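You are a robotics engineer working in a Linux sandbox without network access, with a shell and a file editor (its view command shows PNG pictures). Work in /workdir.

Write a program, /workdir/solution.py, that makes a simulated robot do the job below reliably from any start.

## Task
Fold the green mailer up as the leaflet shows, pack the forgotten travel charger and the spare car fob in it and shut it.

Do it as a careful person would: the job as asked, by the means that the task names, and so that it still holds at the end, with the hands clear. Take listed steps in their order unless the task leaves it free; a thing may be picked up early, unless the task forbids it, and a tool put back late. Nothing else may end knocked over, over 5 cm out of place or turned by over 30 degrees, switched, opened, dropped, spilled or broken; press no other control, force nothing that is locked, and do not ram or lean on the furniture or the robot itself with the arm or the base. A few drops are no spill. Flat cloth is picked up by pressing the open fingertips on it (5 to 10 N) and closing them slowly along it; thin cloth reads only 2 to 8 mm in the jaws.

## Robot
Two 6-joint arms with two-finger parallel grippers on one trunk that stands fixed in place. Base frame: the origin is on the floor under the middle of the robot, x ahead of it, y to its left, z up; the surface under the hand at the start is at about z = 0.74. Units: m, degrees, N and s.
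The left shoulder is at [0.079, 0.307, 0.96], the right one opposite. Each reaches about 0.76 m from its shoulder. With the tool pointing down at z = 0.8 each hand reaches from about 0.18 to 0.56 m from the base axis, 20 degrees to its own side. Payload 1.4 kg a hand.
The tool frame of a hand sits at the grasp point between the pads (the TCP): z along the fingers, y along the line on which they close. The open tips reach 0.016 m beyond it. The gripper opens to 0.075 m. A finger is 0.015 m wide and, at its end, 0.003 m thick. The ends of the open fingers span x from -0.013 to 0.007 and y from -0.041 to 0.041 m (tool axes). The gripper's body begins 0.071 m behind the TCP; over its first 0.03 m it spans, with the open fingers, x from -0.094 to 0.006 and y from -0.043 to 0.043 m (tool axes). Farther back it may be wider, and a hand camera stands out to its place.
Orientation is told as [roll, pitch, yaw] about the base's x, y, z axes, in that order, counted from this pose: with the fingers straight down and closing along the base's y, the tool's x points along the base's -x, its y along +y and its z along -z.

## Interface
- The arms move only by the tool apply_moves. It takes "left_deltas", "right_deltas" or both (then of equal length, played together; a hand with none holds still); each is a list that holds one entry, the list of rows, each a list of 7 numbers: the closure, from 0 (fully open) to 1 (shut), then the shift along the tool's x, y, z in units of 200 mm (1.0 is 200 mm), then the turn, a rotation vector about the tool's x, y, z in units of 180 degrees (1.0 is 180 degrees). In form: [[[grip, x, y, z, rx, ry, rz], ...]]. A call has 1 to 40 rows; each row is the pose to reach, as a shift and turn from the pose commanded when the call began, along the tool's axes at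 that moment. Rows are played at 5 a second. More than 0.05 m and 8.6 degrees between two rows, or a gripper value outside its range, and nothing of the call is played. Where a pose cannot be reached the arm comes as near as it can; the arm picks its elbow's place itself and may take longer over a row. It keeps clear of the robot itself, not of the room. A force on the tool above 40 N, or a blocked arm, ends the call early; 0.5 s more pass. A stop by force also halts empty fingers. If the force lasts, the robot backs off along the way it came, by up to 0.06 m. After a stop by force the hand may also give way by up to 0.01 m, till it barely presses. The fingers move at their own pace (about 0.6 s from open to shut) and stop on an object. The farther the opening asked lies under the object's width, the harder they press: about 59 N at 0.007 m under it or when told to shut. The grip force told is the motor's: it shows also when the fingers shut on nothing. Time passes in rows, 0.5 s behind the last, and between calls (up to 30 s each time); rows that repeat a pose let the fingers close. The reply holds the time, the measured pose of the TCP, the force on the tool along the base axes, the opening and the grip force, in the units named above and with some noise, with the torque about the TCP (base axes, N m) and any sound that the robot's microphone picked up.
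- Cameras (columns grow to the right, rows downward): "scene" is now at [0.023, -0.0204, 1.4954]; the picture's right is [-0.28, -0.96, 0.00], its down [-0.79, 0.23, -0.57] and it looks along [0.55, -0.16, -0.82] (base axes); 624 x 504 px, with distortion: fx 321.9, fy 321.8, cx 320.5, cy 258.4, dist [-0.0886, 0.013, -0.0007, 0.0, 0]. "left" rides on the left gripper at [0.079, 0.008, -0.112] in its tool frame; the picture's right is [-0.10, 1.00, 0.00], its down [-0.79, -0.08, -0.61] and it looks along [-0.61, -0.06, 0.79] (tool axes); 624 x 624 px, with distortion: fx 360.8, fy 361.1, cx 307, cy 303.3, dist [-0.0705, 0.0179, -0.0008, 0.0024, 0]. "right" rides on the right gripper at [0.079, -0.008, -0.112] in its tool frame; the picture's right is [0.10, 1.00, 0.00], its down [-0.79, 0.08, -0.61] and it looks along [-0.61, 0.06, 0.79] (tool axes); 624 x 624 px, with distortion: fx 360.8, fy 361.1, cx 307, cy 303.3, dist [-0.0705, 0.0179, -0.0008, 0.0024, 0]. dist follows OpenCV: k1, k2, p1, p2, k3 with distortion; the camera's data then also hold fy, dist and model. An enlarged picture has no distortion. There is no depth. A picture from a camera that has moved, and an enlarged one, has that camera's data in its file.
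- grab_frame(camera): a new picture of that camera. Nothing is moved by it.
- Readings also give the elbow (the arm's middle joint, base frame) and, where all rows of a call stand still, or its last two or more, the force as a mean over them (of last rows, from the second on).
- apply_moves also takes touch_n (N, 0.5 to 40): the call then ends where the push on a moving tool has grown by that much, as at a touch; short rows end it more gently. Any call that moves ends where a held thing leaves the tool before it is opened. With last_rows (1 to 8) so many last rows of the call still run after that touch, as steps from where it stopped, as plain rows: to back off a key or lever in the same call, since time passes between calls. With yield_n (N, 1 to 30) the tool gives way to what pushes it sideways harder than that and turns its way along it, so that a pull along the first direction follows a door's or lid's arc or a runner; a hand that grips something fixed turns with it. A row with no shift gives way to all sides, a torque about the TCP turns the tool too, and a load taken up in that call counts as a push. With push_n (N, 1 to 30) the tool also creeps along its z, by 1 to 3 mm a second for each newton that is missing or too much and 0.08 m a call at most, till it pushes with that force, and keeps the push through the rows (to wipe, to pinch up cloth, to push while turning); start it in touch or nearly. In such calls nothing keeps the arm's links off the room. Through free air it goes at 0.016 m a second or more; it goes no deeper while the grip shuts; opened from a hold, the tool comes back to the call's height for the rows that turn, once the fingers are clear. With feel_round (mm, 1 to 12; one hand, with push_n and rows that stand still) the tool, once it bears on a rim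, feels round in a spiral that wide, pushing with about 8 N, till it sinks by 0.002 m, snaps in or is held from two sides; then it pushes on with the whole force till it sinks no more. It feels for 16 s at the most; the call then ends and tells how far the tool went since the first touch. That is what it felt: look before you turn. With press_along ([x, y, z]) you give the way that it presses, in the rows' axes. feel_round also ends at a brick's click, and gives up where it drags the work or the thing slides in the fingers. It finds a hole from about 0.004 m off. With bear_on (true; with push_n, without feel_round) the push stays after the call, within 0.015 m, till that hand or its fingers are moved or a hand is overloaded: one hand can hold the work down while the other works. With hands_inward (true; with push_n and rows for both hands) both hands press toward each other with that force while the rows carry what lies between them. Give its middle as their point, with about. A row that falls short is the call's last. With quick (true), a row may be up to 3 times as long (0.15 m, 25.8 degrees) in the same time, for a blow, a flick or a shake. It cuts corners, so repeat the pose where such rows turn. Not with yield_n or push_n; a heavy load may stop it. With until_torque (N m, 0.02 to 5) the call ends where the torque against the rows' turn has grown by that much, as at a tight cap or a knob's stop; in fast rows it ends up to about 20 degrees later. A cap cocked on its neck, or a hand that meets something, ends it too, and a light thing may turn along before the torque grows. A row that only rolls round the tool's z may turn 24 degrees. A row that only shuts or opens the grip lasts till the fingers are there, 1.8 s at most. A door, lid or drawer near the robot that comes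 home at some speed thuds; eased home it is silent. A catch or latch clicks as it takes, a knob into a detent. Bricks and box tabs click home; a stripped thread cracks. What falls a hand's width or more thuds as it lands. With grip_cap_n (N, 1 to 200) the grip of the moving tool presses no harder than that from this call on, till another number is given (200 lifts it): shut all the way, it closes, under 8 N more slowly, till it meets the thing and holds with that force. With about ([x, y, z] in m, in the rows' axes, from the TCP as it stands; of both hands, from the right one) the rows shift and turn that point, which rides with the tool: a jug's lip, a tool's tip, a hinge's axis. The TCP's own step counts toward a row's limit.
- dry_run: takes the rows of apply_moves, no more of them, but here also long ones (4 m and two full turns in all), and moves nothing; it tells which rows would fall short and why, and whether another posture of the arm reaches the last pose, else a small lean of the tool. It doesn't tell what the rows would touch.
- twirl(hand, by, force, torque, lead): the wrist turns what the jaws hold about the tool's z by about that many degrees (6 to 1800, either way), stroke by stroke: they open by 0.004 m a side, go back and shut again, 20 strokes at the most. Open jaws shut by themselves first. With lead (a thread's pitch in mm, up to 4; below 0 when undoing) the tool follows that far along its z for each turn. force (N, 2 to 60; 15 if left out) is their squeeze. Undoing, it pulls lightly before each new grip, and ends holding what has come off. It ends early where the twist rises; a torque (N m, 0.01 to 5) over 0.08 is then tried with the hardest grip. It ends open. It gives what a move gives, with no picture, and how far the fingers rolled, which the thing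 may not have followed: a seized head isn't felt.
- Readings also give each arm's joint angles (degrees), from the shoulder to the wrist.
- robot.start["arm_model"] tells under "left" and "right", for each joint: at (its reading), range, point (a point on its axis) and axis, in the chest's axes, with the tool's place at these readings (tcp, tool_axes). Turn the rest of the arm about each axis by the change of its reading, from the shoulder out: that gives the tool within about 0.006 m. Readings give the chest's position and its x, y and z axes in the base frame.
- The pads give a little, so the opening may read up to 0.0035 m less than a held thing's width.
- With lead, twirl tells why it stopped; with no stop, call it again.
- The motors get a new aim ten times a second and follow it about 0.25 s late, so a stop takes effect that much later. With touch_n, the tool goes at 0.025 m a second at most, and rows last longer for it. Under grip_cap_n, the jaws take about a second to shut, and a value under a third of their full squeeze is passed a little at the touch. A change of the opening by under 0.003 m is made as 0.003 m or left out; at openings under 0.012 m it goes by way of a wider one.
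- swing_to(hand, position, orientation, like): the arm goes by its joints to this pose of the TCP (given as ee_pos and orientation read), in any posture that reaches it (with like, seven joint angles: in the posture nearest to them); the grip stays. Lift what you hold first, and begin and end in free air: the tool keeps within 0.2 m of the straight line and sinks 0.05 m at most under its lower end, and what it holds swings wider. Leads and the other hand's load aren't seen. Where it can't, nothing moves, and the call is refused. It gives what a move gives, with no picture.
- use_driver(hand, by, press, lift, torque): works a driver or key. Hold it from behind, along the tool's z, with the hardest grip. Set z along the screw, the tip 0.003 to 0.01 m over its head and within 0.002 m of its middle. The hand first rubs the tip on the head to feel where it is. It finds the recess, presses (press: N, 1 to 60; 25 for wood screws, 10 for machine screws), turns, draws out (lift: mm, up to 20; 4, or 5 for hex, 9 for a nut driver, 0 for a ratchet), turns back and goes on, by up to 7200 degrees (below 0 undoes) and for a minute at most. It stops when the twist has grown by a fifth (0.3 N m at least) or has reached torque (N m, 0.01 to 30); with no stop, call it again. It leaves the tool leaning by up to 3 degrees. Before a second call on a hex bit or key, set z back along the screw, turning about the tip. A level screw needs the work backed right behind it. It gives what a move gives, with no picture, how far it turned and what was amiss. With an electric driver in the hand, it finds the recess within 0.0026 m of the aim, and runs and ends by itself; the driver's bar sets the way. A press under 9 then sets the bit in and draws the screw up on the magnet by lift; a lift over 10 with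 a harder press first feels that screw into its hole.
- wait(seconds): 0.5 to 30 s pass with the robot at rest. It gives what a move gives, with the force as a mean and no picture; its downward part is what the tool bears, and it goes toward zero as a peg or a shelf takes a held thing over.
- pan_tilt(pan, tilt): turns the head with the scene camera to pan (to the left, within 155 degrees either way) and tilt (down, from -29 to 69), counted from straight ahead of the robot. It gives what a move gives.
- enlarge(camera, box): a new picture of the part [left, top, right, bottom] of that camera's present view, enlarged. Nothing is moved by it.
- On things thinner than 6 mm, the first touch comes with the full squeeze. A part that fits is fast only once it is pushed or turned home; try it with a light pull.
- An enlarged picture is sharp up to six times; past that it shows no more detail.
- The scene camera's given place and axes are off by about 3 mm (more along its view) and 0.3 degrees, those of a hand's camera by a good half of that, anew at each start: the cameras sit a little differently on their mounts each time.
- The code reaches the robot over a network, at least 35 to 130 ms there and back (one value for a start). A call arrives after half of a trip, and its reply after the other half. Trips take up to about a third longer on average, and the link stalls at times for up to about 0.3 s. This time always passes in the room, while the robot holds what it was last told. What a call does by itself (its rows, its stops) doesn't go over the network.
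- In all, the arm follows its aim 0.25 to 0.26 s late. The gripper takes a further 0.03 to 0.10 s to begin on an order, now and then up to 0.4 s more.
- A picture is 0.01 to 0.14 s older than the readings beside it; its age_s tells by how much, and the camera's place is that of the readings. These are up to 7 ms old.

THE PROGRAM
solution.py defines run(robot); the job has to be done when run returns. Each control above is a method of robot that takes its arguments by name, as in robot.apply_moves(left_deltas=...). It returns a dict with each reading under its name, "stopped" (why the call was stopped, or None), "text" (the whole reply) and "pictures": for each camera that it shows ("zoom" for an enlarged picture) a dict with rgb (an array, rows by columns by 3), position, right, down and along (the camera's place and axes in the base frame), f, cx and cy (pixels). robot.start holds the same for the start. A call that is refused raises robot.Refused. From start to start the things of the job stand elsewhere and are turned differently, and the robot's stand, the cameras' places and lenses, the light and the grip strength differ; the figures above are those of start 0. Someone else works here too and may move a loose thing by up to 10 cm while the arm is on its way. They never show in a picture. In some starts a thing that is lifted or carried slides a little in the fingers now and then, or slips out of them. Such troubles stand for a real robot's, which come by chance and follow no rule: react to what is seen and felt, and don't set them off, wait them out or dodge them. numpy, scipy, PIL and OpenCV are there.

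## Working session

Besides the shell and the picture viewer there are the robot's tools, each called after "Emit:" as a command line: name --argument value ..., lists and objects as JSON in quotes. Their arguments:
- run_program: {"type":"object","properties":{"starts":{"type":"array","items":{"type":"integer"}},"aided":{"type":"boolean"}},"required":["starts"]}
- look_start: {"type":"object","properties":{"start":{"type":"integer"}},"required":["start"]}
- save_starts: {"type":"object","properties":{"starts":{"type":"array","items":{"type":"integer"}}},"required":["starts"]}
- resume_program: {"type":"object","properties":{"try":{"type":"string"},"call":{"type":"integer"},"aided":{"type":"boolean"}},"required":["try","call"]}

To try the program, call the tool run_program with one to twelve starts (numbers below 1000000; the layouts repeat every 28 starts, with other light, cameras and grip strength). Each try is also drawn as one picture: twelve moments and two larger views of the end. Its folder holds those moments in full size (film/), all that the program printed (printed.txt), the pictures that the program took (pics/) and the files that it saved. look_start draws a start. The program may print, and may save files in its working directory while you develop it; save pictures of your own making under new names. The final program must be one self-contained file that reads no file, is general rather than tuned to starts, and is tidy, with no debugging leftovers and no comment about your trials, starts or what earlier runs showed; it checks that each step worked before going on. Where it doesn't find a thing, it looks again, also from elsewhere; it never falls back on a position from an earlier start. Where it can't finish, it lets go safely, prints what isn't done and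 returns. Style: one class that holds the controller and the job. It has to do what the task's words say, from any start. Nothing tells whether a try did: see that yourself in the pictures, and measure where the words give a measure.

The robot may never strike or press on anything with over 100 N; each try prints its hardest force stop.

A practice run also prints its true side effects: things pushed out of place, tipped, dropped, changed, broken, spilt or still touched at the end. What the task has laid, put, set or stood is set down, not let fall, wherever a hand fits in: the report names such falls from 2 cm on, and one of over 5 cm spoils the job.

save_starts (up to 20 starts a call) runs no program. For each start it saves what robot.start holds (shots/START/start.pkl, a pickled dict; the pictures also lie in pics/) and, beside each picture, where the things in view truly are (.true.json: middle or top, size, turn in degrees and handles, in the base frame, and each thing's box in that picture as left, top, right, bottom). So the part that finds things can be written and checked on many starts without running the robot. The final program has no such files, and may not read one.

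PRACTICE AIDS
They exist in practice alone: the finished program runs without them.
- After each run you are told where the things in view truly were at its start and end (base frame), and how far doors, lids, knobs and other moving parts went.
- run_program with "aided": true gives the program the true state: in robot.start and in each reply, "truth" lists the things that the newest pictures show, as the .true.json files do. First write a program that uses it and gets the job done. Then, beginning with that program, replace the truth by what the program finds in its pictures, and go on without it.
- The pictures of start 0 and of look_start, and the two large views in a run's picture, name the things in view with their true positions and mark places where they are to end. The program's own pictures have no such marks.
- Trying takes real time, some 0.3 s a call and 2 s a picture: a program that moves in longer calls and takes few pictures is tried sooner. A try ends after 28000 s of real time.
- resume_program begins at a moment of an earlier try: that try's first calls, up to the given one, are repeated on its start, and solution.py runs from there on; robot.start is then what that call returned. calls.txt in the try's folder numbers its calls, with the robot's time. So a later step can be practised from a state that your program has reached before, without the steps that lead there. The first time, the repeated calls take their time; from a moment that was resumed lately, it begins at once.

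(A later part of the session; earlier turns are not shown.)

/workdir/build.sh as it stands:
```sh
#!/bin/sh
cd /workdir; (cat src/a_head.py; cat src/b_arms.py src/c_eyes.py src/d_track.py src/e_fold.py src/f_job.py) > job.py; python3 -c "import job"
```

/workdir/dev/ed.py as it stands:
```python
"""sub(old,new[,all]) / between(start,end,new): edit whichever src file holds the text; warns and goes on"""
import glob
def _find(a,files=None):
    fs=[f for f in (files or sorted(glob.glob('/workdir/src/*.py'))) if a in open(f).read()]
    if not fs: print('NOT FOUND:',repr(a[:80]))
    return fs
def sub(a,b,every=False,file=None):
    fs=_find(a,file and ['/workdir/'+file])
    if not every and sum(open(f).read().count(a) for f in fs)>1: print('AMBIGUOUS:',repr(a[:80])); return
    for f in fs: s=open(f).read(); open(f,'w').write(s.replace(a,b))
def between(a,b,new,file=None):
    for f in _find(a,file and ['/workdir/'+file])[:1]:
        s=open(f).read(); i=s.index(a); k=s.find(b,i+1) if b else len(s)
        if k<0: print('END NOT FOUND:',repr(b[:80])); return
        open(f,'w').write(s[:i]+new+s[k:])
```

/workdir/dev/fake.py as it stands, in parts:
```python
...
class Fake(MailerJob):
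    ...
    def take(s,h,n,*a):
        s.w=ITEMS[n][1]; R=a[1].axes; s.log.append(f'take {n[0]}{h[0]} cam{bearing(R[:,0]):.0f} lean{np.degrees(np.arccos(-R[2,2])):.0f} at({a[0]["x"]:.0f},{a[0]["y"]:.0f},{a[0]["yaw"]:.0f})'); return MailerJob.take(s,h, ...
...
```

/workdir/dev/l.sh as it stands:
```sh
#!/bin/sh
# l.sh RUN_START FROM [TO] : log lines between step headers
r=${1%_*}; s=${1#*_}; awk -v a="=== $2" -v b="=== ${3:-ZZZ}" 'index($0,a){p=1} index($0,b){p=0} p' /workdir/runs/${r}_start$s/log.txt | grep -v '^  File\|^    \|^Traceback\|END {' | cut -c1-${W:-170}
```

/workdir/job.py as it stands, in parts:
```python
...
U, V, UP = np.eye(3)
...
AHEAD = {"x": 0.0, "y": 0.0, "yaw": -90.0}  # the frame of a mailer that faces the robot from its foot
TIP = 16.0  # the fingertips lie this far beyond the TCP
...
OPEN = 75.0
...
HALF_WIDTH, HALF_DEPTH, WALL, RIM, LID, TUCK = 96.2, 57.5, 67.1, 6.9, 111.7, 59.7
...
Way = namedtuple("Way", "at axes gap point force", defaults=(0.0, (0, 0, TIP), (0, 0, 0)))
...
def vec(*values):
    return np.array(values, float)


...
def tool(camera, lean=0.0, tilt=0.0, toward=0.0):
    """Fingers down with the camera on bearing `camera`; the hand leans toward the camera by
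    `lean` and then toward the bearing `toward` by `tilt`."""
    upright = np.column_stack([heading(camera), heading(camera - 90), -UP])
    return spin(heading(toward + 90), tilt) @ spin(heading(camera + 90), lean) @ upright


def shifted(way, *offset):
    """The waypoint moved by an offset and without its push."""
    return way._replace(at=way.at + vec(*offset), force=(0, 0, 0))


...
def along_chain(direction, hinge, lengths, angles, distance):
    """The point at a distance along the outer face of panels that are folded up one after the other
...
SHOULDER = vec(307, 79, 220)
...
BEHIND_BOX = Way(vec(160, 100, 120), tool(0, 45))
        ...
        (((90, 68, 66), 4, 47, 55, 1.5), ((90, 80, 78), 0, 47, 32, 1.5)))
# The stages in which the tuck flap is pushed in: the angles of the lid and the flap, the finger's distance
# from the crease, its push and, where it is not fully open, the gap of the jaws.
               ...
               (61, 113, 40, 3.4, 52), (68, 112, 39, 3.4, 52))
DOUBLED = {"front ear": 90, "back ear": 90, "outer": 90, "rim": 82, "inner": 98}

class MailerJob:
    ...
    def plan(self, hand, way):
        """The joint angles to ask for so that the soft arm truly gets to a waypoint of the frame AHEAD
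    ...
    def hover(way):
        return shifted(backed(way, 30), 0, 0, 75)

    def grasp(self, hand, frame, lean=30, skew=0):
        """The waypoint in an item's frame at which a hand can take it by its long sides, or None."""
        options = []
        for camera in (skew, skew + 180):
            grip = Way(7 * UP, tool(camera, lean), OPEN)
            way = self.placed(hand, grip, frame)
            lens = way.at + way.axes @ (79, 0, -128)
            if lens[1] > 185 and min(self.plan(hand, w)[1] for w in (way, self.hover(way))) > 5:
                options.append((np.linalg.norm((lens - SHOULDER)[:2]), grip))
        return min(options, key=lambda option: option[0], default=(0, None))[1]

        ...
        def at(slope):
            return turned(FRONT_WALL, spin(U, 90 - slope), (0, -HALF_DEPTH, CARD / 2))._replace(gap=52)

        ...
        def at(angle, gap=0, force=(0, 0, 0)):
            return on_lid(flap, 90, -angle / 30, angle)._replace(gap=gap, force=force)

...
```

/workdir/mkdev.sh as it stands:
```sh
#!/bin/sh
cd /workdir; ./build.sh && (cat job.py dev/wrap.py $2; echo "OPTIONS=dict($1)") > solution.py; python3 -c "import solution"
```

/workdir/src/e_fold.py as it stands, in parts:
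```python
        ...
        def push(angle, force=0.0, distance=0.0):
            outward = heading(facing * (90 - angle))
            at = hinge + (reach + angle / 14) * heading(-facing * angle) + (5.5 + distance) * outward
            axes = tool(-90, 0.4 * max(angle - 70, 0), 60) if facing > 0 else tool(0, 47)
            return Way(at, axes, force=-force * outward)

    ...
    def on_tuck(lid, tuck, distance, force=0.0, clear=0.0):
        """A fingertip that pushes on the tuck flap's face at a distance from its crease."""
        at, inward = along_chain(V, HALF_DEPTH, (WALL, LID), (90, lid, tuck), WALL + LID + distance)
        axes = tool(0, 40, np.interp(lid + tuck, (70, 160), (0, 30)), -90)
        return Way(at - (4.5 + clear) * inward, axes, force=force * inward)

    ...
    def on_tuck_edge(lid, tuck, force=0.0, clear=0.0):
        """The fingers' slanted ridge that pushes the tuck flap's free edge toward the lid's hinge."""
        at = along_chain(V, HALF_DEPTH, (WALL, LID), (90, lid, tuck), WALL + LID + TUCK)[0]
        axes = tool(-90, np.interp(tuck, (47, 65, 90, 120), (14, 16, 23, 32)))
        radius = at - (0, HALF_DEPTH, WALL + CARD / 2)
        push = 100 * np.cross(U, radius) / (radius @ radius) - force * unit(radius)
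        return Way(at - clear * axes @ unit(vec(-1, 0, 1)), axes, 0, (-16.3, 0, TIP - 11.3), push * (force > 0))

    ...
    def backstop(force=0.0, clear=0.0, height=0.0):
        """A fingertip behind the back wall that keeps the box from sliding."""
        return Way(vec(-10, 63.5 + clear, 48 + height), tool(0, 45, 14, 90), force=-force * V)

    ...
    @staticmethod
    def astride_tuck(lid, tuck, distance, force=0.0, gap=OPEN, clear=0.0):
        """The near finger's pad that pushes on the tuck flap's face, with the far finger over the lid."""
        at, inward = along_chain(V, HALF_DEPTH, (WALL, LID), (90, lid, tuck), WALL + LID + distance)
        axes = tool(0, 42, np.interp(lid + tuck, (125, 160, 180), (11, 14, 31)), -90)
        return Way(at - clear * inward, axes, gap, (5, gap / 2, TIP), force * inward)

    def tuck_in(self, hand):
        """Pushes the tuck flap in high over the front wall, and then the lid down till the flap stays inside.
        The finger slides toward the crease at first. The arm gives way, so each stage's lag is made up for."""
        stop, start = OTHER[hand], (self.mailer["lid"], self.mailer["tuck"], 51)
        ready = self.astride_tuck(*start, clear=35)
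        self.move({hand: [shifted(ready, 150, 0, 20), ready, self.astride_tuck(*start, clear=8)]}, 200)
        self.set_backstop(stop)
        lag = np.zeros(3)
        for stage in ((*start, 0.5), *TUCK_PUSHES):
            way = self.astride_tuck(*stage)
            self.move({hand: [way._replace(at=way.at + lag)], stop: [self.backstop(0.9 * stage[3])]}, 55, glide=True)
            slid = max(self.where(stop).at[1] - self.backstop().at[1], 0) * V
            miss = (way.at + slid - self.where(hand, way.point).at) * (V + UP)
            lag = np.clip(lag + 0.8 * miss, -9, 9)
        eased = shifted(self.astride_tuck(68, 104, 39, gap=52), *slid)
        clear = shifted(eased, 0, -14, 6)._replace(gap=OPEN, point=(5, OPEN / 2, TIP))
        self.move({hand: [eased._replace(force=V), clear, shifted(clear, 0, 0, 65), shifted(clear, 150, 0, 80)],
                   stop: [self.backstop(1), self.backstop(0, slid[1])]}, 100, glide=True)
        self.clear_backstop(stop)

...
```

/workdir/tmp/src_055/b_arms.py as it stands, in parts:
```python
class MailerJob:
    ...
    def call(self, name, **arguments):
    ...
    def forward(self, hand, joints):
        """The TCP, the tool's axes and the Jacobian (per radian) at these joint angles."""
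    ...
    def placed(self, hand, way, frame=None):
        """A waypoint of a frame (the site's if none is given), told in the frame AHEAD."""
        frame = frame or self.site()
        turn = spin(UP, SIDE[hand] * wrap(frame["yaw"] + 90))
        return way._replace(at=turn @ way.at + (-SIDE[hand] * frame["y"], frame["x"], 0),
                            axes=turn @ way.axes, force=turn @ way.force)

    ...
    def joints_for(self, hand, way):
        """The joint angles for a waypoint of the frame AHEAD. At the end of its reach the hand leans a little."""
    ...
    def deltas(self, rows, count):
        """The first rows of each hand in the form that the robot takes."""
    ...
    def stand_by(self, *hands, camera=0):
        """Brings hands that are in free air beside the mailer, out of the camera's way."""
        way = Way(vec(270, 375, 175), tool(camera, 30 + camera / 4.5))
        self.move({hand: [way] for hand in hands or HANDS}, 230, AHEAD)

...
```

```bash
cd /workdir && sed -n '80,120p' dev/wrap.py; sed -n '250,262p' src/b_arms.py; cat > dev/x_probe.py <<'X'

class Dev(Dev):
    def probe(s,paths,frame):
        goals={h:[(*s.forward(h,s.joints_for(h,s.placed(h,w,frame)))[:2],w.gap) for w in p] for h,p in paths.items()}
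        t=s.call('dry_run',**s.deltas(goals,40))['text']
        return t
    def run(s):
        s.say=lambda *a:None
        s.mailer=dict(x=400,y=0,yaw=-90)
        s.stand_by()
        out=open('probe.txt','w',buffering=1)
        lefts={'curl0':s.on_tuck_edge(47,44,clear=14),'curl1':s.on_tuck_edge(44,90),'curl2':s.on_tuck_edge(42,122),'curlup':shifted(s.on_tuck_edge(46,66,clear=20),0,0,25),
               'train50':s.on_tuck(50,50,24),'train78':s.on_tuck(78,52,24),'tuck0':s.astride_tuck(44,66,51,clear=8),'tuck1':s.astride_tuck(49,112,40),'tuck2':s.astride_tuck(70,110,32)}
        for lean,tilt in ((45,14),(55,14),(45,24)):
          bs=Way(vec(-10,63.5,48),tool(0,lean,tilt,90))
          for n,l in lefts.items():
            if (lean,tilt)!=(45,14) and not n.startswith('curl'): continue
            line=f'{lean} {tilt} {n}:'
            for dn,d in (('0',(0,0,0)),('-u',(-1,0,0)),('-v',(0,-1,0)),('+z',(0,0,1))):
                best=None
                for k in ((0,) if dn=='0' else (8,16,28,45)):
                    try: t=s.probe({'left':[shifted(l,100,0,40),l,l,l],'right':[BEHIND_BOX,BEHIND_BOX,shifted(bs,0,31,0),shifted(bs,*(k*vec(*d)))]},s.mailer)
                    except RuntimeError as e: t='fall short IK'
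                    if 'fall short' in t:
                        best=f"X{k}"+('' if 'other arm' in t else '?'); 
                        if dn=='0' or '?' in best: print(t[:300],file=out)
                        break
                line+=f' {dn}={best or "ok"}'
            print(line,file=out)
X
./mkdev.sh "" dev/x_probe.py
```

```text
        except Exception as e: s.say('no state',e)
        s.say(f'=== {step.what} (wall {time.time()-s.t0:.0f})')
        if s.until and step.what.startswith(s.until): raise Done
        MailerJob.attempt(s,step)
def run(robot):
    j=Dev(robot,**OPTIONS)
    try: j.run()
    except Done: pass
    except Exception: traceback.print_exc(file=j.f); print('DEV CRASH')
    finally: pickle.dump(j.meta,open('meta.pkl','wb')); j.say('END',j.truth,j.items,'wall %.0f'%(time.time()-j.t0))
        hands = (OTHER[self.held.hand], self.held.hand) if self.held else HANDS
        self.held = None
        for hand in hands:
            if hand in self.loads:
                self.put_back(hand)
            self.retreat(hand)
            self.settle(hand)

    # ------------------------------------------------------------------ calibration

    def true_camera(self, hand, errors, joints, mount):
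        """Place and axes (as rows) of a hand's camera, given its nominal mount in the tool's frame."""
        tcp, axes, _ = self.forward(hand, joints + errors[:6])
```

Emit:
run_program --starts '[4]' --aided true

```text
start 4: the program ran to its end; ended at 22 s after 206 calls; force stops 0; side effects: none; picture: runs/058_start4/film.png
truly, at the start (base frame, m): green mailer middle [0.38, -0.023, 0.741], turned -94.0 degrees; forgotten travel charger middle [0.517, 0.191, 0.75], turned -83.0 degrees; green mailer inside top [0.384, -0.023, 0.743], turned -94.0 degrees; spare car fob middle [0.415, -0.405, 0.748], turned -149.0 degrees; green mailer right inner wall middle [0.367, -0.226, 0.741], turned to 0.0 degrees (shut 90.0, open 0.0); green mailer right wall top middle [0.37, -0.19, 0.741], turned to 0.0 degrees (shut 90.0, open 0.0); green mailer right outer wall middle [0.372, -0.153, 0.741], turned to -0.0 degrees (shut 90.0, open 0.0); green mailer right front ear middle [0.283, -0.136, 0.741], turned to -0.0 degrees (shut 90.0, open 0.0); green mailer right back ear middle [0.462, -0.147, 0.741], turned to 0.0 degrees (shut 90.0, open 0.0); green mailer front wall middle [0.29, -0.017, 0.741], turned to 0.0 degrees (shut 90.0, open 0.0); green mailer right lid wing middle [0.553, -0.144, 0.741], turned to 0.0 degrees (shut 90.0, open 0.0); green mailer back wall middle [0.471, -0.029, 0.741], turned to -0.0 degrees (shut 90.0, open 0.0); green mailer left inner wall middle [0.393, 0.18, 0.741], turned to 0.0 degrees (shut 90.0, open 0.0); green mailer lid middle [0.56, -0.035, 0.741], turned to -0.0 degrees (shut 90.0, open 0.0); green mailer left wall top middle [0.391, 0.143, 0.741], turned to 0.0 degrees (shut 90.0, open 0.0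); green mailer left front ear middle [0.298, 0.101, 0.741], turned to -0.0 degrees (shut 90.0, open 0.0)
truly, at the end (base frame, m): green mailer middle [0.38, -0.023, 0.741], turned -94.0 degrees; forgotten travel charger middle [0.517, 0.191, 0.75], turned -83.0 degrees; green mailer inside top [0.384, -0.023, 0.743], turned -94.0 degrees; spare car fob middle [0.415, -0.405, 0.748], turned -149.0 degrees; green mailer right inner wall middle [0.367, -0.226, 0.741], turned to 0.0 degrees (shut 90.0, open 0.0); green mailer right wall top middle [0.37, -0.19, 0.741], turned to 0.0 degrees (shut 90.0, open 0.0); green mailer left inner wall middle [0.393, 0.18, 0.741], turned to 0.0 degrees (shut 90.0, open 0.0); green mailer right outer wall middle [0.372, -0.153, 0.741], turned to -0.0 degrees (shut 90.0, open 0.0); green mailer left wall top middle [0.391, 0.143, 0.741], turned to 0.0 degrees (shut 90.0, open 0.0); green mailer right back ear middle [0.462, -0.147, 0.741], turned to 0.0 degrees (shut 90.0, open 0.0); green mailer right front ear middle [0.283, -0.136, 0.741], turned to -0.0 degrees (shut 90.0, open 0.0); green mailer left outer wall middle [0.388, 0.107, 0.741], turned to -0.0 degrees (shut 90.0, open 0.0); green mailer left front ear middle [0.298, 0.101, 0.741], turned to -0.0 degrees (shut 90.0, open 0.0); green mailer left back ear middle [0.477, 0.089, 0.741], turned to 0.0 degrees (shut 90.0, open 0.0); green mailer right lid wing middle [0.553, -0.144, 0.741], turned to 0.0 degrees (shut 90.0, open 0.0); green mailer back wall middle [0.471, -0.029, 0.741], turned to -0.0 degrees (shut 90.0, open 0.0)
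truly, parts that move: green mailer right inner wall turns from 90 (shut) to 0 (open) degrees: 0 at the start, 0 to 0 on the way, 0 at the end; green mailer right wall top turns from 90 (shut) to 0 (open) degrees: 0 at the start, 0 to 0 on the way, 0 at the end; green mailer right outer wall turns from 90 (shut) to 0 (open) degrees: -0 at the start, -0 to -0 on the way, -0 at the end; green mailer right front ear turns from 90 (shut) to 0 (open) degrees: -0 at the start, -0 to -0 on the way, -0 at the end; green mailer right back ear turns from 90 (shut) to 0 (open) degrees: 0 at the start, 0 to 0 on the way, 0 at the end; green mailer front wall turns from 90 (shut) to 0 (open) degrees: 0 at the start, 0 to 0 on the way, 0 at the end; green mailer right lid wing turns from 90 (shut) to 0 (open) degrees: 0 at the start, 0 to 0 on the way, 0 at the end; green mailer back wall turns from 90 (shut) to 0 (open) degrees: -0 at the start, -0 to -0 on the way, -0 at the end
```

```bash
cd /workdir && cut -c1-260 runs/058_start4/probe.txt; tail -3 runs/058_start4/log.txt | cut -c1-200
```

```text
45 14 curl0: 0=ok -u=X45 -v=ok +z=ok
45 14 curl1: 0=ok -u=ok -v=ok +z=ok
45 14 curl2: 0=ok -u=ok -v=ok +z=ok
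45 14 curlup: 0=ok -u=X28 -v=ok +z=ok
45 14 train50: 0=ok -u=ok -v=ok +z=ok
45 14 train78: 0=ok -u=ok -v=ok +z=ok
45 14 tuck0: 0=ok -u=ok -v=ok +z=ok
45 14 tuck1: 0=ok -u=ok -v=ok +z=ok
45 14 tuck2: 0=ok -u=ok -v=ok +z=ok
55 14 curl0: 0=ok -u=ok -v=ok +z=ok
55 14 curl1: 0=ok -u=ok -v=ok +z=ok
55 14 curl2: 0=ok -u=ok -v=ok +z=ok
55 14 curlup: 0=ok -u=ok -v=ok +z=ok
right hand would fall short: row 4 (row 4: the arm would meet the other arm; short by 0.011 m and 1.0 degrees; another posture of the arm reaches the last pose)
45 24 curl0: 0=X0 -u=X8 -v=X8 +z=X8
45 24 curl1: 0=ok -u=X28 -v=ok +z=ok
45 24 curl2: 0=ok -u=X45 -v=ok +z=ok
right hand would fall short: row 4 (row 4: the arm would meet the other arm; short by 0.005 m and 1.0 degrees; another posture of the arm reaches the last pose)
45 24 curlup: 0=X0 -u=X8 -v=X8 +z=ok
```

```bash
cd /workdir && python3 - <<'X'
from job import *
J=MailerJob
for L,T,d in ((49,112,40),(55,112,39),(62,112,37),(71,110,32),(71,102,32),(68,104,39)):
    w=J.astride_tuck(L,T,d)
    n=vec(0,np.cos(np.radians(L)),np.sin(np.radians(L))); H=vec(0,57.5,68.6)
    y=-w.axes[:,1]
    gap=(1.5-(w.at-H)@n)/(y@n); far=w.at+gap*y
    tip=along_chain(V,HALF_DEPTH,(WALL,LID),(90,L,T),WALL+LID+TUCK)[0]
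    print(L,T,d,'near',w.at.round(1),'y',y.round(2),'gap %.1f'%gap,'far',far.round(1),'lever %.0f'%np.linalg.norm(far-H),'tip',tip.round(1))
X
sed -n 1,200p dev/fake.py | grep -n "def \|class " 
```

```text
49 112 40 near [  0.  -41.2 104.5] y [-0.    0.97  0.26] gap 47.3 far [ -0.    4.5 116.7] lever 72 tip [  0.  -47.7  85.9]
55 112 39 near [  0.  -44.2  95. ] y [-0.    0.94  0.34] gap 46.7 far [ -0.   -0.3 110.9] lever 72 tip [  0.  -48.9  74.8]
62 112 37 near [  0.  -46.5  84.4] y [-0.    0.9   0.44] gap 45.0 far [ -0.   -6.  104.1] lever 73 tip [  0.  -48.9  61.8]
71 110 32 near [  0.  -49.1  72.9] y [-0.    0.86  0.52] gap 41.9 far [ -0.  -13.2  94.5] lever 75 tip [  0.  -48.6  45.2]
71 102 32 near [  0.  -53.5  73.4] y [-0.    0.91  0.42] gap 47.6 far [ -0.  -10.4  93.6] lever 72 tip [  0.  -56.9  45.9]
68 104 39 near [  0. -53.  72.] y [-0.    0.91  0.41] gap 55.0 far [-0.  -2.8 94.6] lever 66 tip [  0.  -55.9  51.5]
9:class Robot:
10:    class Refused(Exception): pass
11:    def __init__(s,k): s.start=pickle.load(open(f'/workdir/shots/{k}/start.pkl','rb'))
13:class Fake(MailerJob):
14:    def __init__(s,k,audit=False):
21:    def call(s,name,**kw):
23:    def grab(s): return s.scene
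24:    def find_blank(s,v): return dict(s.m0)
25:    def look(s,r=None):
27:    def relocate(s): pass
28:    def look_from_side(s,h): s.move({h:[SIDE_VIEW]}); s.stand_by(h)
29:    def train_lid(s,h): s.end=END['lower']; MailerJob.train_lid(s,h)
30:    def curl_tuck(s,h): s.end=END['curl']; MailerJob.curl_tuck(s,h)
31:    def tuck_in(s,h): s.end=END['tuck the']; MailerJob.tuck_in(s,h)
32:    def press_lid(s,h): s.end=END['press the lid']; MailerJob.press_lid(s,h)
33:    def read_table(s,v):
35:    def sight_blank(s,h): s.sightings[h].append(0)
36:    def fit_errors(s,h): return [0]*len(s.sightings[h])
37:    def find_item(s,n): s.rest(); s.cur=n; return s.it[n]
38:    def hand_view(s,h): pass
39:    def item_candidates(s,v,n): return []
40:    def fit_item(s,v,n,*a): return s.it[n],.9
41:    def take(s,h,n,*a):
43:    def set_down(s,h,way,frame):
48:    def is_packed(s,n): return n in s.packed
49:    def width(s,h): return 70 if s.what.startswith('kink') else s.w
50:    def read_pose(s,h): return s.command[h][:2] if hasattr(s,'command') else MailerJob.read_pose(s,h)
51:    def where(s,h,point=(0,0,TIP),frame=None):
53:    def withdraw(s):
55:    def attempt(s,step):
61:    def move(s,paths,speed=180,frame=None,**kw):
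72:    def play(s,goals,speed,**kw):
84:        def note(k,d,i):
116:    def cloud(s,h,q,w):
```

```bash
cd /workdir && PYTHONPATH=dev python3 - <<'X'
from ed import *
between("# The stages in which the tuck flap is pushed in","DOUBLED =",'''# The stages in which the tuck flap is pushed in: the angles of the lid and the flap, the near finger's distance
# from the crease and its push; then, once the far finger bears on the lid, the jaws' gap and their downward push.
TUCK_PUSHES = ((53, 72, 46, 1.4), (54, 83, 43, 2), (51, 97, 41, 2.7), (49, 112, 40, 3.3), (55, 112, 39, 2.8, 48, 1),
               (62, 112, 36, 2, 44, 2.2), (70, 110, 30, 1.6, 41, 3), (70, 110, 30, 1.6, 41, 3))
''')
sub("def astride_tuck(lid, tuck, distance, force=0.0, gap=OPEN, clear=0.0):","def astride_tuck(lid, tuck, distance, force=0.0, gap=OPEN, down=0.0, clear=0.0):")
sub("(5, gap / 2, TIP), force * inward)\n\n    def tuck_in","(5, gap / 2, TIP), force * inward - down * UP)\n\n    def tuck_in")
sub("lag = np.clip(lag + 0.8 * miss, -9, 9)","lag = np.clip(lag + 0.8 * miss, -11, 11)")
sub("eased = shifted(self.astride_tuck(68, 104, 39, gap=52), *slid)","eased = shifted(self.astride_tuck(70, 102, 30, gap=46), *slid)")
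sub("eased._replace(force=V)","eased._replace(force=V - 1.5 * UP)")
sub("tool(0, 45, 14, 90), force=-force * V)","tool(0, 53, 14, 90), force=-force * V)")
between("    def grasp(self, hand, frame","    def take(",'''    def can_go(self, hand, path):
        """Whether the arm gets through waypoints of the frame AHEAD without meeting the robot itself."""
        if min(self.plan(hand, way)[1] for way in path) < 5:
            return False
        poses = [(*self.forward(hand, self.plan(hand, way)[0])[:2], way.gap) for way in path]
        return "fall short" not in self.call("dry_run", **self.deltas({hand: poses}, len(poses)))["text"]

    def grasp(self, hand, frame, lean=30, skew=0):
        """The waypoint in an item's frame at which a hand can take it by its long sides, or None."""
        def lens(grip):
            way = self.placed(hand, grip, frame)
            return way.at + way.axes @ (79, 0, -128)

        grips = [Way(7 * UP, tool(camera, lean), OPEN) for camera in (skew, skew + 180)]
        for grip in sorted(grips, key=lambda grip: np.linalg.norm((lens(grip) - SHOULDER)[:2])):
            way = self.placed(hand, grip, frame)
            if lens(grip)[1] > 185 and self.can_go(hand, [self.hover(way), way, shifted(way, -8, -12, -3)]):
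                return grip
        return None

''')
X
sed -n 9,24p dev/fake.py; ./build.sh; time python3 dev/fake.py 4 9 13 audit 2>&1 | tail -30 | cut -c1-220
```

```text
class Robot:
    class Refused(Exception): pass
    def __init__(s,k): s.start=pickle.load(open(f'/workdir/shots/{k}/start.pkl','rb'))
END={'kink the front':{'front':11},'kink the tuck':{'tuck':12},'raise the back':{'back':78},'raise the front':{'front':84},'turn the mailer to':{'back':71},'bend the tuck':{'tuck':44},'lower':{'lid':48},'curl':{'tuck':63},'tuck the':{'lid':68,'tuck':104},'press the lid':{'lid':90,'tuck':90}}
class Fake(MailerJob):
    def __init__(s,k,audit=False):
        MailerJob.__init__(s,Robot(k)); s.k=k; s.audit=audit; s.t=0; s.reading=dict(s.reading); s.w=2
        T={t['name'].split()[-1]:t for t in json.load(open(f'/workdir/shots/{k}/pics/000_scene.true.json'))['things']}
        if 'fob' not in T: T['fob']=dict(centre=[.5,-.55],yaw=30)
        f=lambda t:dict(x=1000*t['centre'][0],y=1000*t['centre'][1],yaw=t['yaw'])
        s.it={n:f(T[n]) for n in ITEMS}; s.m0=dict(dict.fromkeys(CREASES,0.),**f(T['mailer'])); s.packed=set(); s.q=dict(s.posture); s.low=(99,''); s.what=''; s.end={}; s.slow=False; s.log=[]
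        s.scene=s.take_view('scene',s.reading['pictures']['scene']); s.cur=None; s.hits={}; s.n=0
    def call(s,name,**kw):
        s.t+=kw.get('seconds',.2); return dict(text='',stopped=None)
    def grab(s): return s.scene
    def find_blank(s,v): return dict(s.m0)
  4 roll in the left side [12/16] l:left front ear/fin -1@0, l:left front ear/body 4@0, l:left back ear/fin -1@0, l:left back ear/tip -1@0, l:left outer/body 0@0, l:left outer/fin -1@0, l:left outer/tip -1@0, l:left rim/
296 roll in the left side
  4 roll in the right side [4/8] l:lid/fin 0@0, l:lid/tip -0@0, l:tuck/fin -1@0, l:tuck/tip 1@0, l:left wing/fin 6@0
  4 roll in the right side [15/4] r:right front ear/fin -0@1, r:right back ear/fin -1@1, r:right back ear/tip -1@0, r:right inner/fin -1@0, r:right inner/body -1@1
  4 roll in the right side [17/16] r:right front ear/fin -1@0, r:right front ear/body 4@0, r:right back ear/fin -1@0, r:right back ear/tip -1@0, r:right outer/body 0@0, r:right outer/fin -1@0, r:right outer/tip -1@0, r:r
327 roll in the right side
  4 pack the charger [1/16] l:lid/fin -1@0, l:lid/tip 0@0, l:tuck/fin -1@0, l:tuck/tip 1@0, l:left wing/fin 6@0
  4 pack the charger [10/16] l:base/tip 4@0, l:left rim/fin 5@0, l:left inner/fin 5@0
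351 pack the charger
  4 pack the fob [8/16] r:base/tip 4@0
372 pack the fob
  4 bend the left wing [2/8] r:lid/fin 0@0, r:lid/tip -0@0, r:tuck/fin -1@0, r:tuck/tip 1@0, r:right wing/fin 6@0
  4 bend the left wing [6/18] l:left wing/fin -1@2, l:left wing/tip -1@5
393 bend the left wing
  4 bend the right wing [1/16] r:lid/fin 0@0, r:lid/tip -0@0, r:tuck/fin -1@0, r:tuck/tip 1@0, r:right wing/fin 6@0
  4 bend the right wing [4/8] l:lid/fin 0@0, l:lid/tip -0@0, l:tuck/fin -1@0, l:tuck/tip 1@0, l:left wing/fin 6@0
  4 bend the right wing [8/18] r:right wing/fin -1@2, r:right wing/tip -1@5
421 bend the right wing
  4 bend the tuck flap [1/16] l:lid/fin 0@0, l:lid/tip -0@0, l:tuck/fin -1@0, l:tuck/tip 1@0, l:left wing/fin 6@0
  4 bend the tuck flap [4/8] l:tuck/fin -1@1, l:tuck/tip -1@1
441 bend the tuck flap
  4 shut the lid [3/38] r:back/fin -1@37, r:back/tip 0@37, r:lid/fin -1@37, r:lid/tip 6@37
  4 shut the lid [5/22] l:tuck/fin -1@2, r:back/fin -1@0, r:back/tip 0@0, r:lid/fin -1@0, r:lid/tip 6@0, l:tuck/tip -1@4
  4 shut the lid [11/24] r:back/fin -1@23, r:back/tip 0@23, r:lid/fin -1@23, r:lid/tip 6@23
  4 shut the lid [19/24] r:back/fin -1@23, r:back/tip 0@23, r:lid/fin -1@23, r:lid/tip 6@23
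  4 shut the lid [24/2] arms fin/body 22@1
  4 shut the lid [36/8] l:lid/tip -1@0
529 shut the lid
The mailer is folded, packed and shut.
4 t532 edge 240.0 710.0 (8, 'raise the back wall', 6) ['take cl cam0 lean30 at(517,191,-83)', 'parked [568. 276.]', 'take fr cam0 lean30 at(415,-405,-149)', 'parked [ 412. -480.]', 'take cl cam180 lean30 at(568,276,-184)
real	0m31.678s
user	0m31.822s
sys	0m0.063s
```

```bash
cd /workdir
./mkdev.sh "resume='057'"
```

```text
(no output)
```

Emit:
resume_program --try "057_start195" --call 508 --aided true

```text
start 195: the program ran to its end; ended at 677 s after 86 calls; force stops 1, the hardest at 40 N; side effects: none; picture: runs/059_start195/film.png
truly, at the start (base frame, m): green mailer middle [0.369, -0.017, 0.741], turned -59.0 degrees; forgotten travel charger middle [0.37, 0.347, 0.75], turned 166.0 degrees; green mailer inside top [0.373, -0.015, 0.743], turned -59.0 degrees; spare car fob middle [0.57, -0.353, 0.748], turned -112.0 degrees; green mailer left wall top middle [0.284, 0.126, 0.741], turned to 0.0 degrees (shut 90.0, open 0.0); green mailer left outer wall middle [0.303, 0.095, 0.741], turned to -0.0 degrees (shut 90.0, open 0.0); green mailer left front ear middle [0.232, 0.039, 0.741], turned to -0.0 degrees (shut 90.0, open 0.0); green mailer left inner wall middle [0.265, 0.157, 0.741], turned to 0.0 degrees (shut 90.0, open 0.0); green mailer left back ear middle [0.385, 0.131, 0.741], turned to 0.0 degrees (shut 90.0, open 0.0); green mailer front wall middle [0.292, -0.064, 0.741], turned to 0.0 degrees (shut 90.0, open 0.0); green mailer back wall middle [0.448, 0.03, 0.741], turned to -0.0 degrees (shut 90.0, open 0.0); green mailer left lid wing middle [0.468, 0.17, 0.741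], turned to 0.0 degrees (shut 90.0, open 0.0); green mailer lid middle [0.524, 0.076, 0.741], turned to -0.0 degrees (shut 90.0, open 0.0); green mailer right front ear middle [0.354, -0.165, 0.741], turned to -0.0 degrees (shut 90.0, open 0.0); green mailer right outer wall middle [0.436, -0.128, 0.741], turned to -0.0 degrees (shut 90.0, open 0.0); green mailer right back ear middle [0.507, -0.072, 0.741], turned to 0.0 degrees (shut 90.0, open 0.0)
truly, at the end (base frame, m): green mailer middle [0.398, -0.001, 0.741], turned -94.0 degrees; forgotten travel charger middle [0.399, 0.03, 0.753], turned 175.0 degrees; green mailer inside top [0.402, -0.001, 0.743], turned -94.0 degrees; spare car fob middle [0.402, -0.034, 0.751], turned 176.0 degrees; green mailer right wall top middle [0.391, -0.094, 0.809], turned to 88.2 degrees (shut 90.0, open 0.0); green mailer left wall top middle [0.405, 0.092, 0.809], turned to 84.3 degrees (shut 90.0, open 0.0); green mailer right front ear middle [0.359, -0.092, 0.774], turned to 89.5 degrees (shut 90.0, open 0.0); green mailer right outer wall middle [0.391, -0.097, 0.775], turned to 89.6 degrees (shut 90.0, open 0.0); green mailer left front ear middle [0.373, 0.094, 0.774], turned to 89.5 degrees (shut 90.0, open 0.0); green mailer right inner wall middle [0.391, -0.09, 0.776], turned to 91.1 degrees (shut 90.0, open 0.0); green mailer left outer wall middle [0.405, 0.095, 0.775], turned to 89.6 degrees (shut 90.0, open 0.0)
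truly, parts that move: green mailer left wall top turns from 90 (shut) to 0 (open) degrees: 0 at the start, -0.1 to 98 on the way, 84.3 at the end; green mailer left outer wall turns from 90 (shut) to 0 (open) degrees: -0 at the start, -0 to 90.4 on the way, 89.6 at the end; green mailer left front ear turns from 90 (shut) to 0 (open) degrees: -0 at the start, -5.6 to 147.3 on the way, 89.5 at the end; green mailer left inner wall turns from 90 (shut) to 0 (open) degrees: 0 at the start, 0 to 105.7 on the way, 95.1 at the end; green mailer left back ear turns from 90 (shut) to 0 (open) degrees: 0 at the start, -7 to 162.6 on the way, 89.5 at the end; green mailer front wall turns from 90 (shut) to 0 (open) degrees: 0 at the start, 0 to 137.7 on the way, 89.2 at the end; green mailer back wall turns from 90 (shut) to 0 (open) degrees: -0 at the start, -0.1 to 138.4 on the way, 91.1 at the end; green mailer left lid wing turns from 90 (shut) to 0 (open) degrees: 0 at the start, 0 to 163.3 on the way, 94.8 at the end
The mailer is folded, packed and shut.
```

```bash
cd /workdir && W=190 dev/l.sh 059_195 "shut the lid" | sed -n '22,60p'; grep -n "stopped\|cut short" runs/057_start195/log.txt | head
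```

```text
[548 t628] SIDE x399(-3.6) y-3(-0.3) yaw-92(-0.2) L44(+1) T68(-1)
[550 t631]  l[0,-70,140] e[0,-1,2] F[0,1,0] | 
[552 t634]  r[-10,64,48] e[1,1,-1] F[2,0,0] | 
[554 t634]  l[0,-68,133] e[1,-1,1] F[0,0,1] r[-10,64,48] e[1,-1,-2] F[2,0,-1] |  fob[405, -34, 177, 11]
[556 t636]  l[0,-70,110] e[1,1,2] F[-1,0,2] r[-10,64,48] e[1,-3,-1] F[2,0,0] |  x400 L51 T76 charger[401, 28, 176, 13]
[558 t636]  l[0,-64,102] e[1,1,1] F[-2,0,1] r[-10,64,48] e[1,-4,-1] F[0,-1,2] |  L55 T84
[560 t638]  l[0,-53,104] e[2,-1,0] F[-3,0,0] r[-10,64,48] e[1,-4,0] F[0,0,0] |  yaw-94 L53 T96
[562 t638]  l[0,-40,104] e[1,0,2] F[-5,1,1] r[-10,64,48] e[1,-4,0] F[3,0,1] |  L48 T115
[564 t640]  l[0,-44,93] e[2,2,-1] F[-1,0,1] r[-10,64,48] e[1,-4,0] F[2,-1,1] |  L54 T119
[566 t641]  l[0,-48,86] e[2,5,0] F[1,-2,1] r[-10,64,48] e[1,-4,0] F[6,1,0] |  L59 T122
[568 t642]  l[0,-53,77] e[3,7,1] F[1,0,3] r[-10,64,48] e[1,-7,0] F[0,0,-1] |  x398 L63 T125 charger[399, 30, 175, 13] fob[402, -34, 176, 11]
[570 t643]  l[0,-55,76] e[2,8,2] F[2,-1,2] r[-10,64,48] e[1,-7,0] F[0,0,0] | 
[572 t646]  l[150,-67,163] e[1,-1,0] F[-2,0,-1] r[-10,64,48] e[1,-2,-1] F[-1,0,0] |  T106
[574 t648]  r[160,100,120] e[-1,0,-2] F[2,0,-1] | 
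[576 t650]  l[270,375,175] e[1,-2,0] F[-2,-1,1] r[270,375,175] e[0,0,-1] F[2,1,0] | 
[577 t650] LOOK(2.7s) x395(-3.2) y-2(-0.0) yaw-94(-0.4) L70(+8) T100(-6)
[579 t654]  r[186,-30,258] e[1,0,-1] F[2,-1,2] | 
[582 t656]  r[270,375,175] e[-1,0,1] F[-1,1,1] | 
[582 t656] SIDE x395(-3.2) y-2(-0.0) yaw-94(-0.4) L64(+2) T104(-2)
[584 t658]  l[0,-8,134] e[1,-2,1] F[0,0,0] | 
[586 t661]  l[0,-31,72] e[4,-1,-3] F[-1,1,6] |  L91 T88
[589 t670]  l[0,-30,144] e[2,-1,-2] F[-1,0,-2] | 
[591 t672]  l[270,375,175] e[0,-2,1] F[-1,0,-1] | 
[592 t672] LOOK(2.4s) x394(-3.6) y-2(-0.5) yaw-94(-0.4) L94(+3) T83(-6)
[594 t678]  l[490,290,200] e[0,1,0] F[1,0,1] r[490,290,200] e[0,-1,0] F[-2,2,-2] | 
69:[117 t114]   !! stopped in row 6 (right hand): the force on the tool passed its limit at 40 N (the readings are from after the stop); the commanded pose is now the measured one
80:    raise RuntimeError(f"a move was cut short: {reply['stopped']}")
81:RuntimeError: a move was cut short: stopped in row 6 (right hand): the force on the tool passed its limit at 40 N (the readings are from after the stop); the commanded pose is now the measured one
```

```bash
cd /workdir && PYTHONPATH=dev python3 - <<'X'
from job import *
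J=MailerJob
for L,T,d in ((75,108,22),(75,98,22)):
    w=J.astride_tuck(L,T,d)
    n=vec(0,np.cos(np.radians(L)),np.sin(np.radians(L))); H=vec(0,57.5,68.6)
    y=-w.axes[:,1]
    gap=(1.5-(w.at-H)@n)/(y@n); far=w.at+gap*y
    print(L,T,d,'near',w.at.round(1),'y',y.round(2),'gap %.1f'%gap,'far',far.round(1))
import glob,re
for f in sorted(glob.glob('runs/05[0-7]_start*/log.txt')):
    last={}; step=''; w=None
    for l in open(f):
        if '===' in l: step=l.split('===')[1].split('(')[0].strip()
        m=re.search(r'item (\w+) \[([^\]]*)\] err \[([^\]]*)\]',l)
        if m:
            p=np.array(m[2].split(),float)-np.array(m[3].split(),float); last.setdefault(m[1],p)
        for n,v in re.findall(r'(charger|fob)\[([^\]]*)\]',l):
            p=np.array(v.split(','),float)
            if n in last and np.linalg.norm(p[:2]-last[n][:2])>15 and p[3]<11 and ' w' not in l: print(f[5:18],step,n,last[n][:3].round(),p)
            last[n]=p
X
grep -l "RELOCATE" runs/05[4-7]*/log.txt | wc -l; ls -d runs/05[4-7]* | wc -l
```

```text
38
38Traceback (most recent call last):
  File "<stdin>", line 1, in <module>
  File "/workdir/job.py", line 10, in <module>
    import cv2
ModuleNotFoundError: No module named 'cv2'
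```

```bash
cd /workdir && for f in runs/05[4-7]_start*/log.txt; do awk -v f=$f '/===/{s=$0; sub(/.*=== /,"",s); sub(/ \(wall.*/,"",s)} /^RuntimeError/{print substr(f,6,12), s, "::", substr($0,15,70)}' $f; done | uniq -c | grep -v "shut the lid\|057_start181" | cut -c1-150; cat runs/05[4-7]*/printed.txt | grep -c .
```

```text
      1 054_start1/l pack the charger :: the charger is not to be seen in the box
      4 054_start1/l pack the charger :: the charger is not to be seen
      1 054_start1/l pack the charger :: it did not work in several tries
      1 054_start13/ tuck the flap in :: it did not work in several tries
      3 054_start17/ press the left tabs home :: the left hand missed its hold on the mailer
      1 054_start17/ press the left tabs home :: it did not work in several tries
      1 054_start2/l raise the front wall :: a move was cut short: stopped in row 4 (right hand): the force on the 
      1 054_start2/l tuck the flap in :: it did not work in several tries
      1 054_start20/ pack the fob :: the jaws did not shut on the fob's sides
      1 054_start20/ tuck the flap in :: it did not work in several tries
      1 054_start24/ tuck the flap in :: it did not work in several tries
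      1 054_start4/l clear the fob out of the way :: a move was cut short: stopped in row 9 (right hand): the held thing le
      1 054_start4/l pack the charger :: the charger is not to be seen in the box
      4 054_start4/l pack the charger :: the charger is not to be seen
      1 054_start4/l pack the charger :: it did not work in several tries
      3 054_start9/l press the left tabs home :: the left hand missed its hold on the mailer
      1 054_start9/l press the left tabs home :: it did not work in several tries
      1 055_start117 clear the charger out of the way :: the jaws did not shut on the charger's sides
      1 055_start117 bend the tuck flap :: it did not work in several tries
      1 055_start118 clear the fob out of the way :: the jaws did not shut on the fob's sides
      1 055_start118 roll in the right side :: a move was cut short: stopped in row 6 (right hand): the force on the 
      2 055_start119 roll in the right side :: a move was cut short: stopped in row 6 (right hand): the force on the 
      1 055_start122 clear the charger out of the way :: the jaws did not shut on the charger's sides
      1 055_start124 raise the front wall :: a pose on the way is out of reach
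      1 056_start156 roll in the left side :: the side wall does not close
      3 056_start156 roll in the left side :: the side wall jams
      1 056_start156 roll in the left side :: it did not work in several tries
      1 056_start159 pack the charger :: the jaws did not shut on the charger's sides
      1 056_start161 kink the front wall :: a move was cut short: stopped in row 1 (left hand): the force on the t
      1 056_start162 kink the front wall :: a move was cut short: stopped in row 6 (left hand): the force on the t
      1 056_start163 roll in the right side :: the side wall jams
      1 056_start165 pack the fob :: the jaws did not shut on the fob's sides
      1 056_start166 roll in the right side :: the side wall jams
      1 056_start167 pack the fob :: the fingers did not get down beside the fob
      1 057_start177 clear the charger out of the way :: the jaws did not shut on the charger's sides
      1 057_start185 clear the charger out of the way :: the jaws did not shut on the charger's sides
      1 057_start194 pack the charger :: the jaws did not shut on the charger's sides
      4 057_start194 pack the charger :: a pose on the way is out of reach
      1 057_start194 pack the charger :: it did not work in several tries
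      1 057_start195 kink the front wall :: a move was cut short: stopped in row 6 (right hand): the force on the 
115
```

```bash
cd /workdir && python3 - <<'X'
from job import *
J=MailerJob
for L,T,d in ((75,108,22),(75,98,22)):
    w=J.astride_tuck(L,T,d)
    n=vec(0,np.cos(np.radians(L)),np.sin(np.radians(L))); H=vec(0,57.5,68.6)
    y=-w.axes[:,1]
    gap=(1.5-(w.at-H)@n)/(y@n); far=w.at+gap*y
    print(L,T,d,'near',w.at.round(1),'y',y.round(2),'gap %.1f'%gap,'far',far.round(1))
import glob,re
for f in sorted(glob.glob('runs/05[0-7]_start*/log.txt')):
    last={}; step=''; w=None
    for l in open(f):
        if '===' in l: step=l.split('===')[1].split('(')[0].strip()
        m=re.search(r'item (\w+) \[([^\]]*)\] err \[([^\]]*)\]',l)
        if m:
            p=np.array(m[2].split(),float)-np.array(m[3].split(),float); last.setdefault(m[1],p)
        for n,v in re.findall(r'(charger|fob)\[([^\]]*)\]',l):
            p=np.array(v.split(','),float)
            if n in last and np.linalg.norm(p[:2]-last[n][:2])>15 and p[3]<10.5 and ' w' not in l and abs(p[1])>100: print(f[5:18],step,n,last[n][:3].round(),p, '%.0f'%np.linalg.norm(p[:2]-last[n][:2]), l[:40].strip())
            last[n]=p
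X
grep -n "def " src/c_eyes.py src/d_track.py | cut -c1-120
```

```text
75 108 22 near [  0.  -50.7  75.5] y [-0.    0.86  0.52] gap 31.8 far [ -0.  -23.5  91.8]
75 98 22 near [  0.  -54.6  75.9] y [-0.    0.91  0.42] gap 36.5 far [ -0.  -21.5  91.3]
053_start26/l pack the charger charger [384. 519.  21.] [375. 456.  24.  10.] 64 [250 t402]  l[525,386,7] e[1,2,4] F[-1,1
054_start20/l pack the fob fob [ 652. -384.  -28.] [ 740. -414.  -29.    8.] 93 [389 t455]  r[376,650,7] e[-2,-1,0] F[-3
055_start117/ clear the charger out of the way charger [490. 214.  52.] [ 511.  264. -126.   10.] 54 [39 t39]  l[219,492,7] e[0,1,2] F[2,-1,-
055_start118/ clear the fob out of the way fob [ 490. -380.   46.] [ 580. -365.   37.    8.] 91 [61 t55]  r[377,494,7] e[0,0,1] F[0,0,0]
055_start122/ clear the charger out of the way charger [493. 335.   0.] [449. 375.  -1.  10.] 59 [39 t39]  l[331,494,7] e[0,-1,1] F[-1,-1
056_start159/ pack the charger charger [576. 324.  20.] [ 561.  397. -157.   10.] 75 [327 t376]  l[328,582,7] e[-1,-3,1] F[-4
056_start165/ pack the fob fob [ 584. -323.  -15.] [ 668. -273.  -11.    8.] 98 [376 t424]  r[322,580,7] e[0,-2,1] F[-2,
056_start167/ pack the fob fob [ 570. -353.   68.] [ 531. -383. -117.    8.] 49 [391 t437]  r[358,567,7] e[4,2,13] F[0,-
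057_start177/ clear the charger out of the way charger [361. 289. -93.] [450. 274. -91.  10.] 90 [39 t40]  l[296,358,7] e[0,1,1] F[-1,-1,
057_start185/ clear the charger out of the way charger [638.  25.  27.] [611. 117.  25.  10.] 96 [39 t39]  l[26,641,7] e[-2,0,3] F[-4,2,1
057_start194/ pack the charger charger [384. 519.  21.] [312. 460.  24.  10.] 93 [336 t391]  l[513,387,7] e[0,-1,1] F[-1,
src/c_eyes.py:3:    def take_view(self, camera, picture):
src/c_eyes.py:29:    def grab(self, camera="scene"):
src/c_eyes.py:32:    def enlarge(self, points, view=None):
src/c_eyes.py:43:    def project(view, points):
src/c_eyes.py:56:    def sample(image, pixels, outside=0.0):
src/c_eyes.py:57:        def read(plane):
src/c_eyes.py:65:    def adjusted(view, state):
src/c_eyes.py:75:    def edge_marks():
src/c_eyes.py:93:    def panel_frames(state):
src/c_eyes.py:103:    def outlines(self, state):
src/c_eyes.py:107:    def telling_marks(self, state, eye):
src/c_eyes.py:133:    def mark_pixels(self, view, state, chosen, points):
src/c_eyes.py:140:    def silhouette(self, view, state):
src/c_eyes.py:148:    def label_pixels(self, view, state):
src/c_eyes.py:156:    def likeness(self, view, state, with_edges):
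src/c_eyes.py:170:    def scan(self, view, state, ranges):
src/c_eyes.py:180:    def find_edges(self, view, state, reach):
src/c_eyes.py:200:    def refine(self, view, state, spread):
src/c_eyes.py:210:            def misses(trial):
src/c_eyes.py:227:    def table_map(self, view, image, height):
src/c_eyes.py:231:    def find_blank(self, view):
src/c_eyes.py:246:    def read_table(self, view):
src/c_eyes.py:264:    def item_pixels(view, name):
src/c_eyes.py:274:    def item_candidates(self, view, name):
src/c_eyes.py:293:    def fit_item(self, view, name, frame, turn=90):
src/c_eyes.py:301:        def cover(points, pose):
src/c_eyes.py:306:        def match(pose):
src/d_track.py:3:    def glances(self):
src/d_track.py:15:    def survey(self):
src/d_track.py:29:    def relocate(self):
src/d_track.py:37:    def look(self, ranges=None):
src/d_track.py:61:    def look_from_side(self, hand):
src/d_track.py:71:    def apart(self, frame):
src/d_track.py:76:    def near_goal(self, distance, angle):
src/d_track.py:79:    def toward_goal(self, share):
src/d_track.py:85:    def find_item(self, name):
src/d_track.py:98:    def clearance(self):
src/d_track.py:111:    def hover(way):
src/d_track.py:114:    def can_go(self, hand, path):
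src/d_track.py:121:    def grasp(self, hand, frame, lean=30, skew=0):
src/d_track.py:123:        def lens(grip):
src/d_track.py:134:    def take(self, hand, name, frame, grip):
src/d_track.py:151:    def set_down(self, hand, way, frame):
src/d_track.py:158:    def park(self, name, frame):
src/d_track.py:181:    def make_handy(self, name):
src/d_track.py:192:    def pack(self, name):
src/d_track.py:212:    def is_packed(self, name):
```

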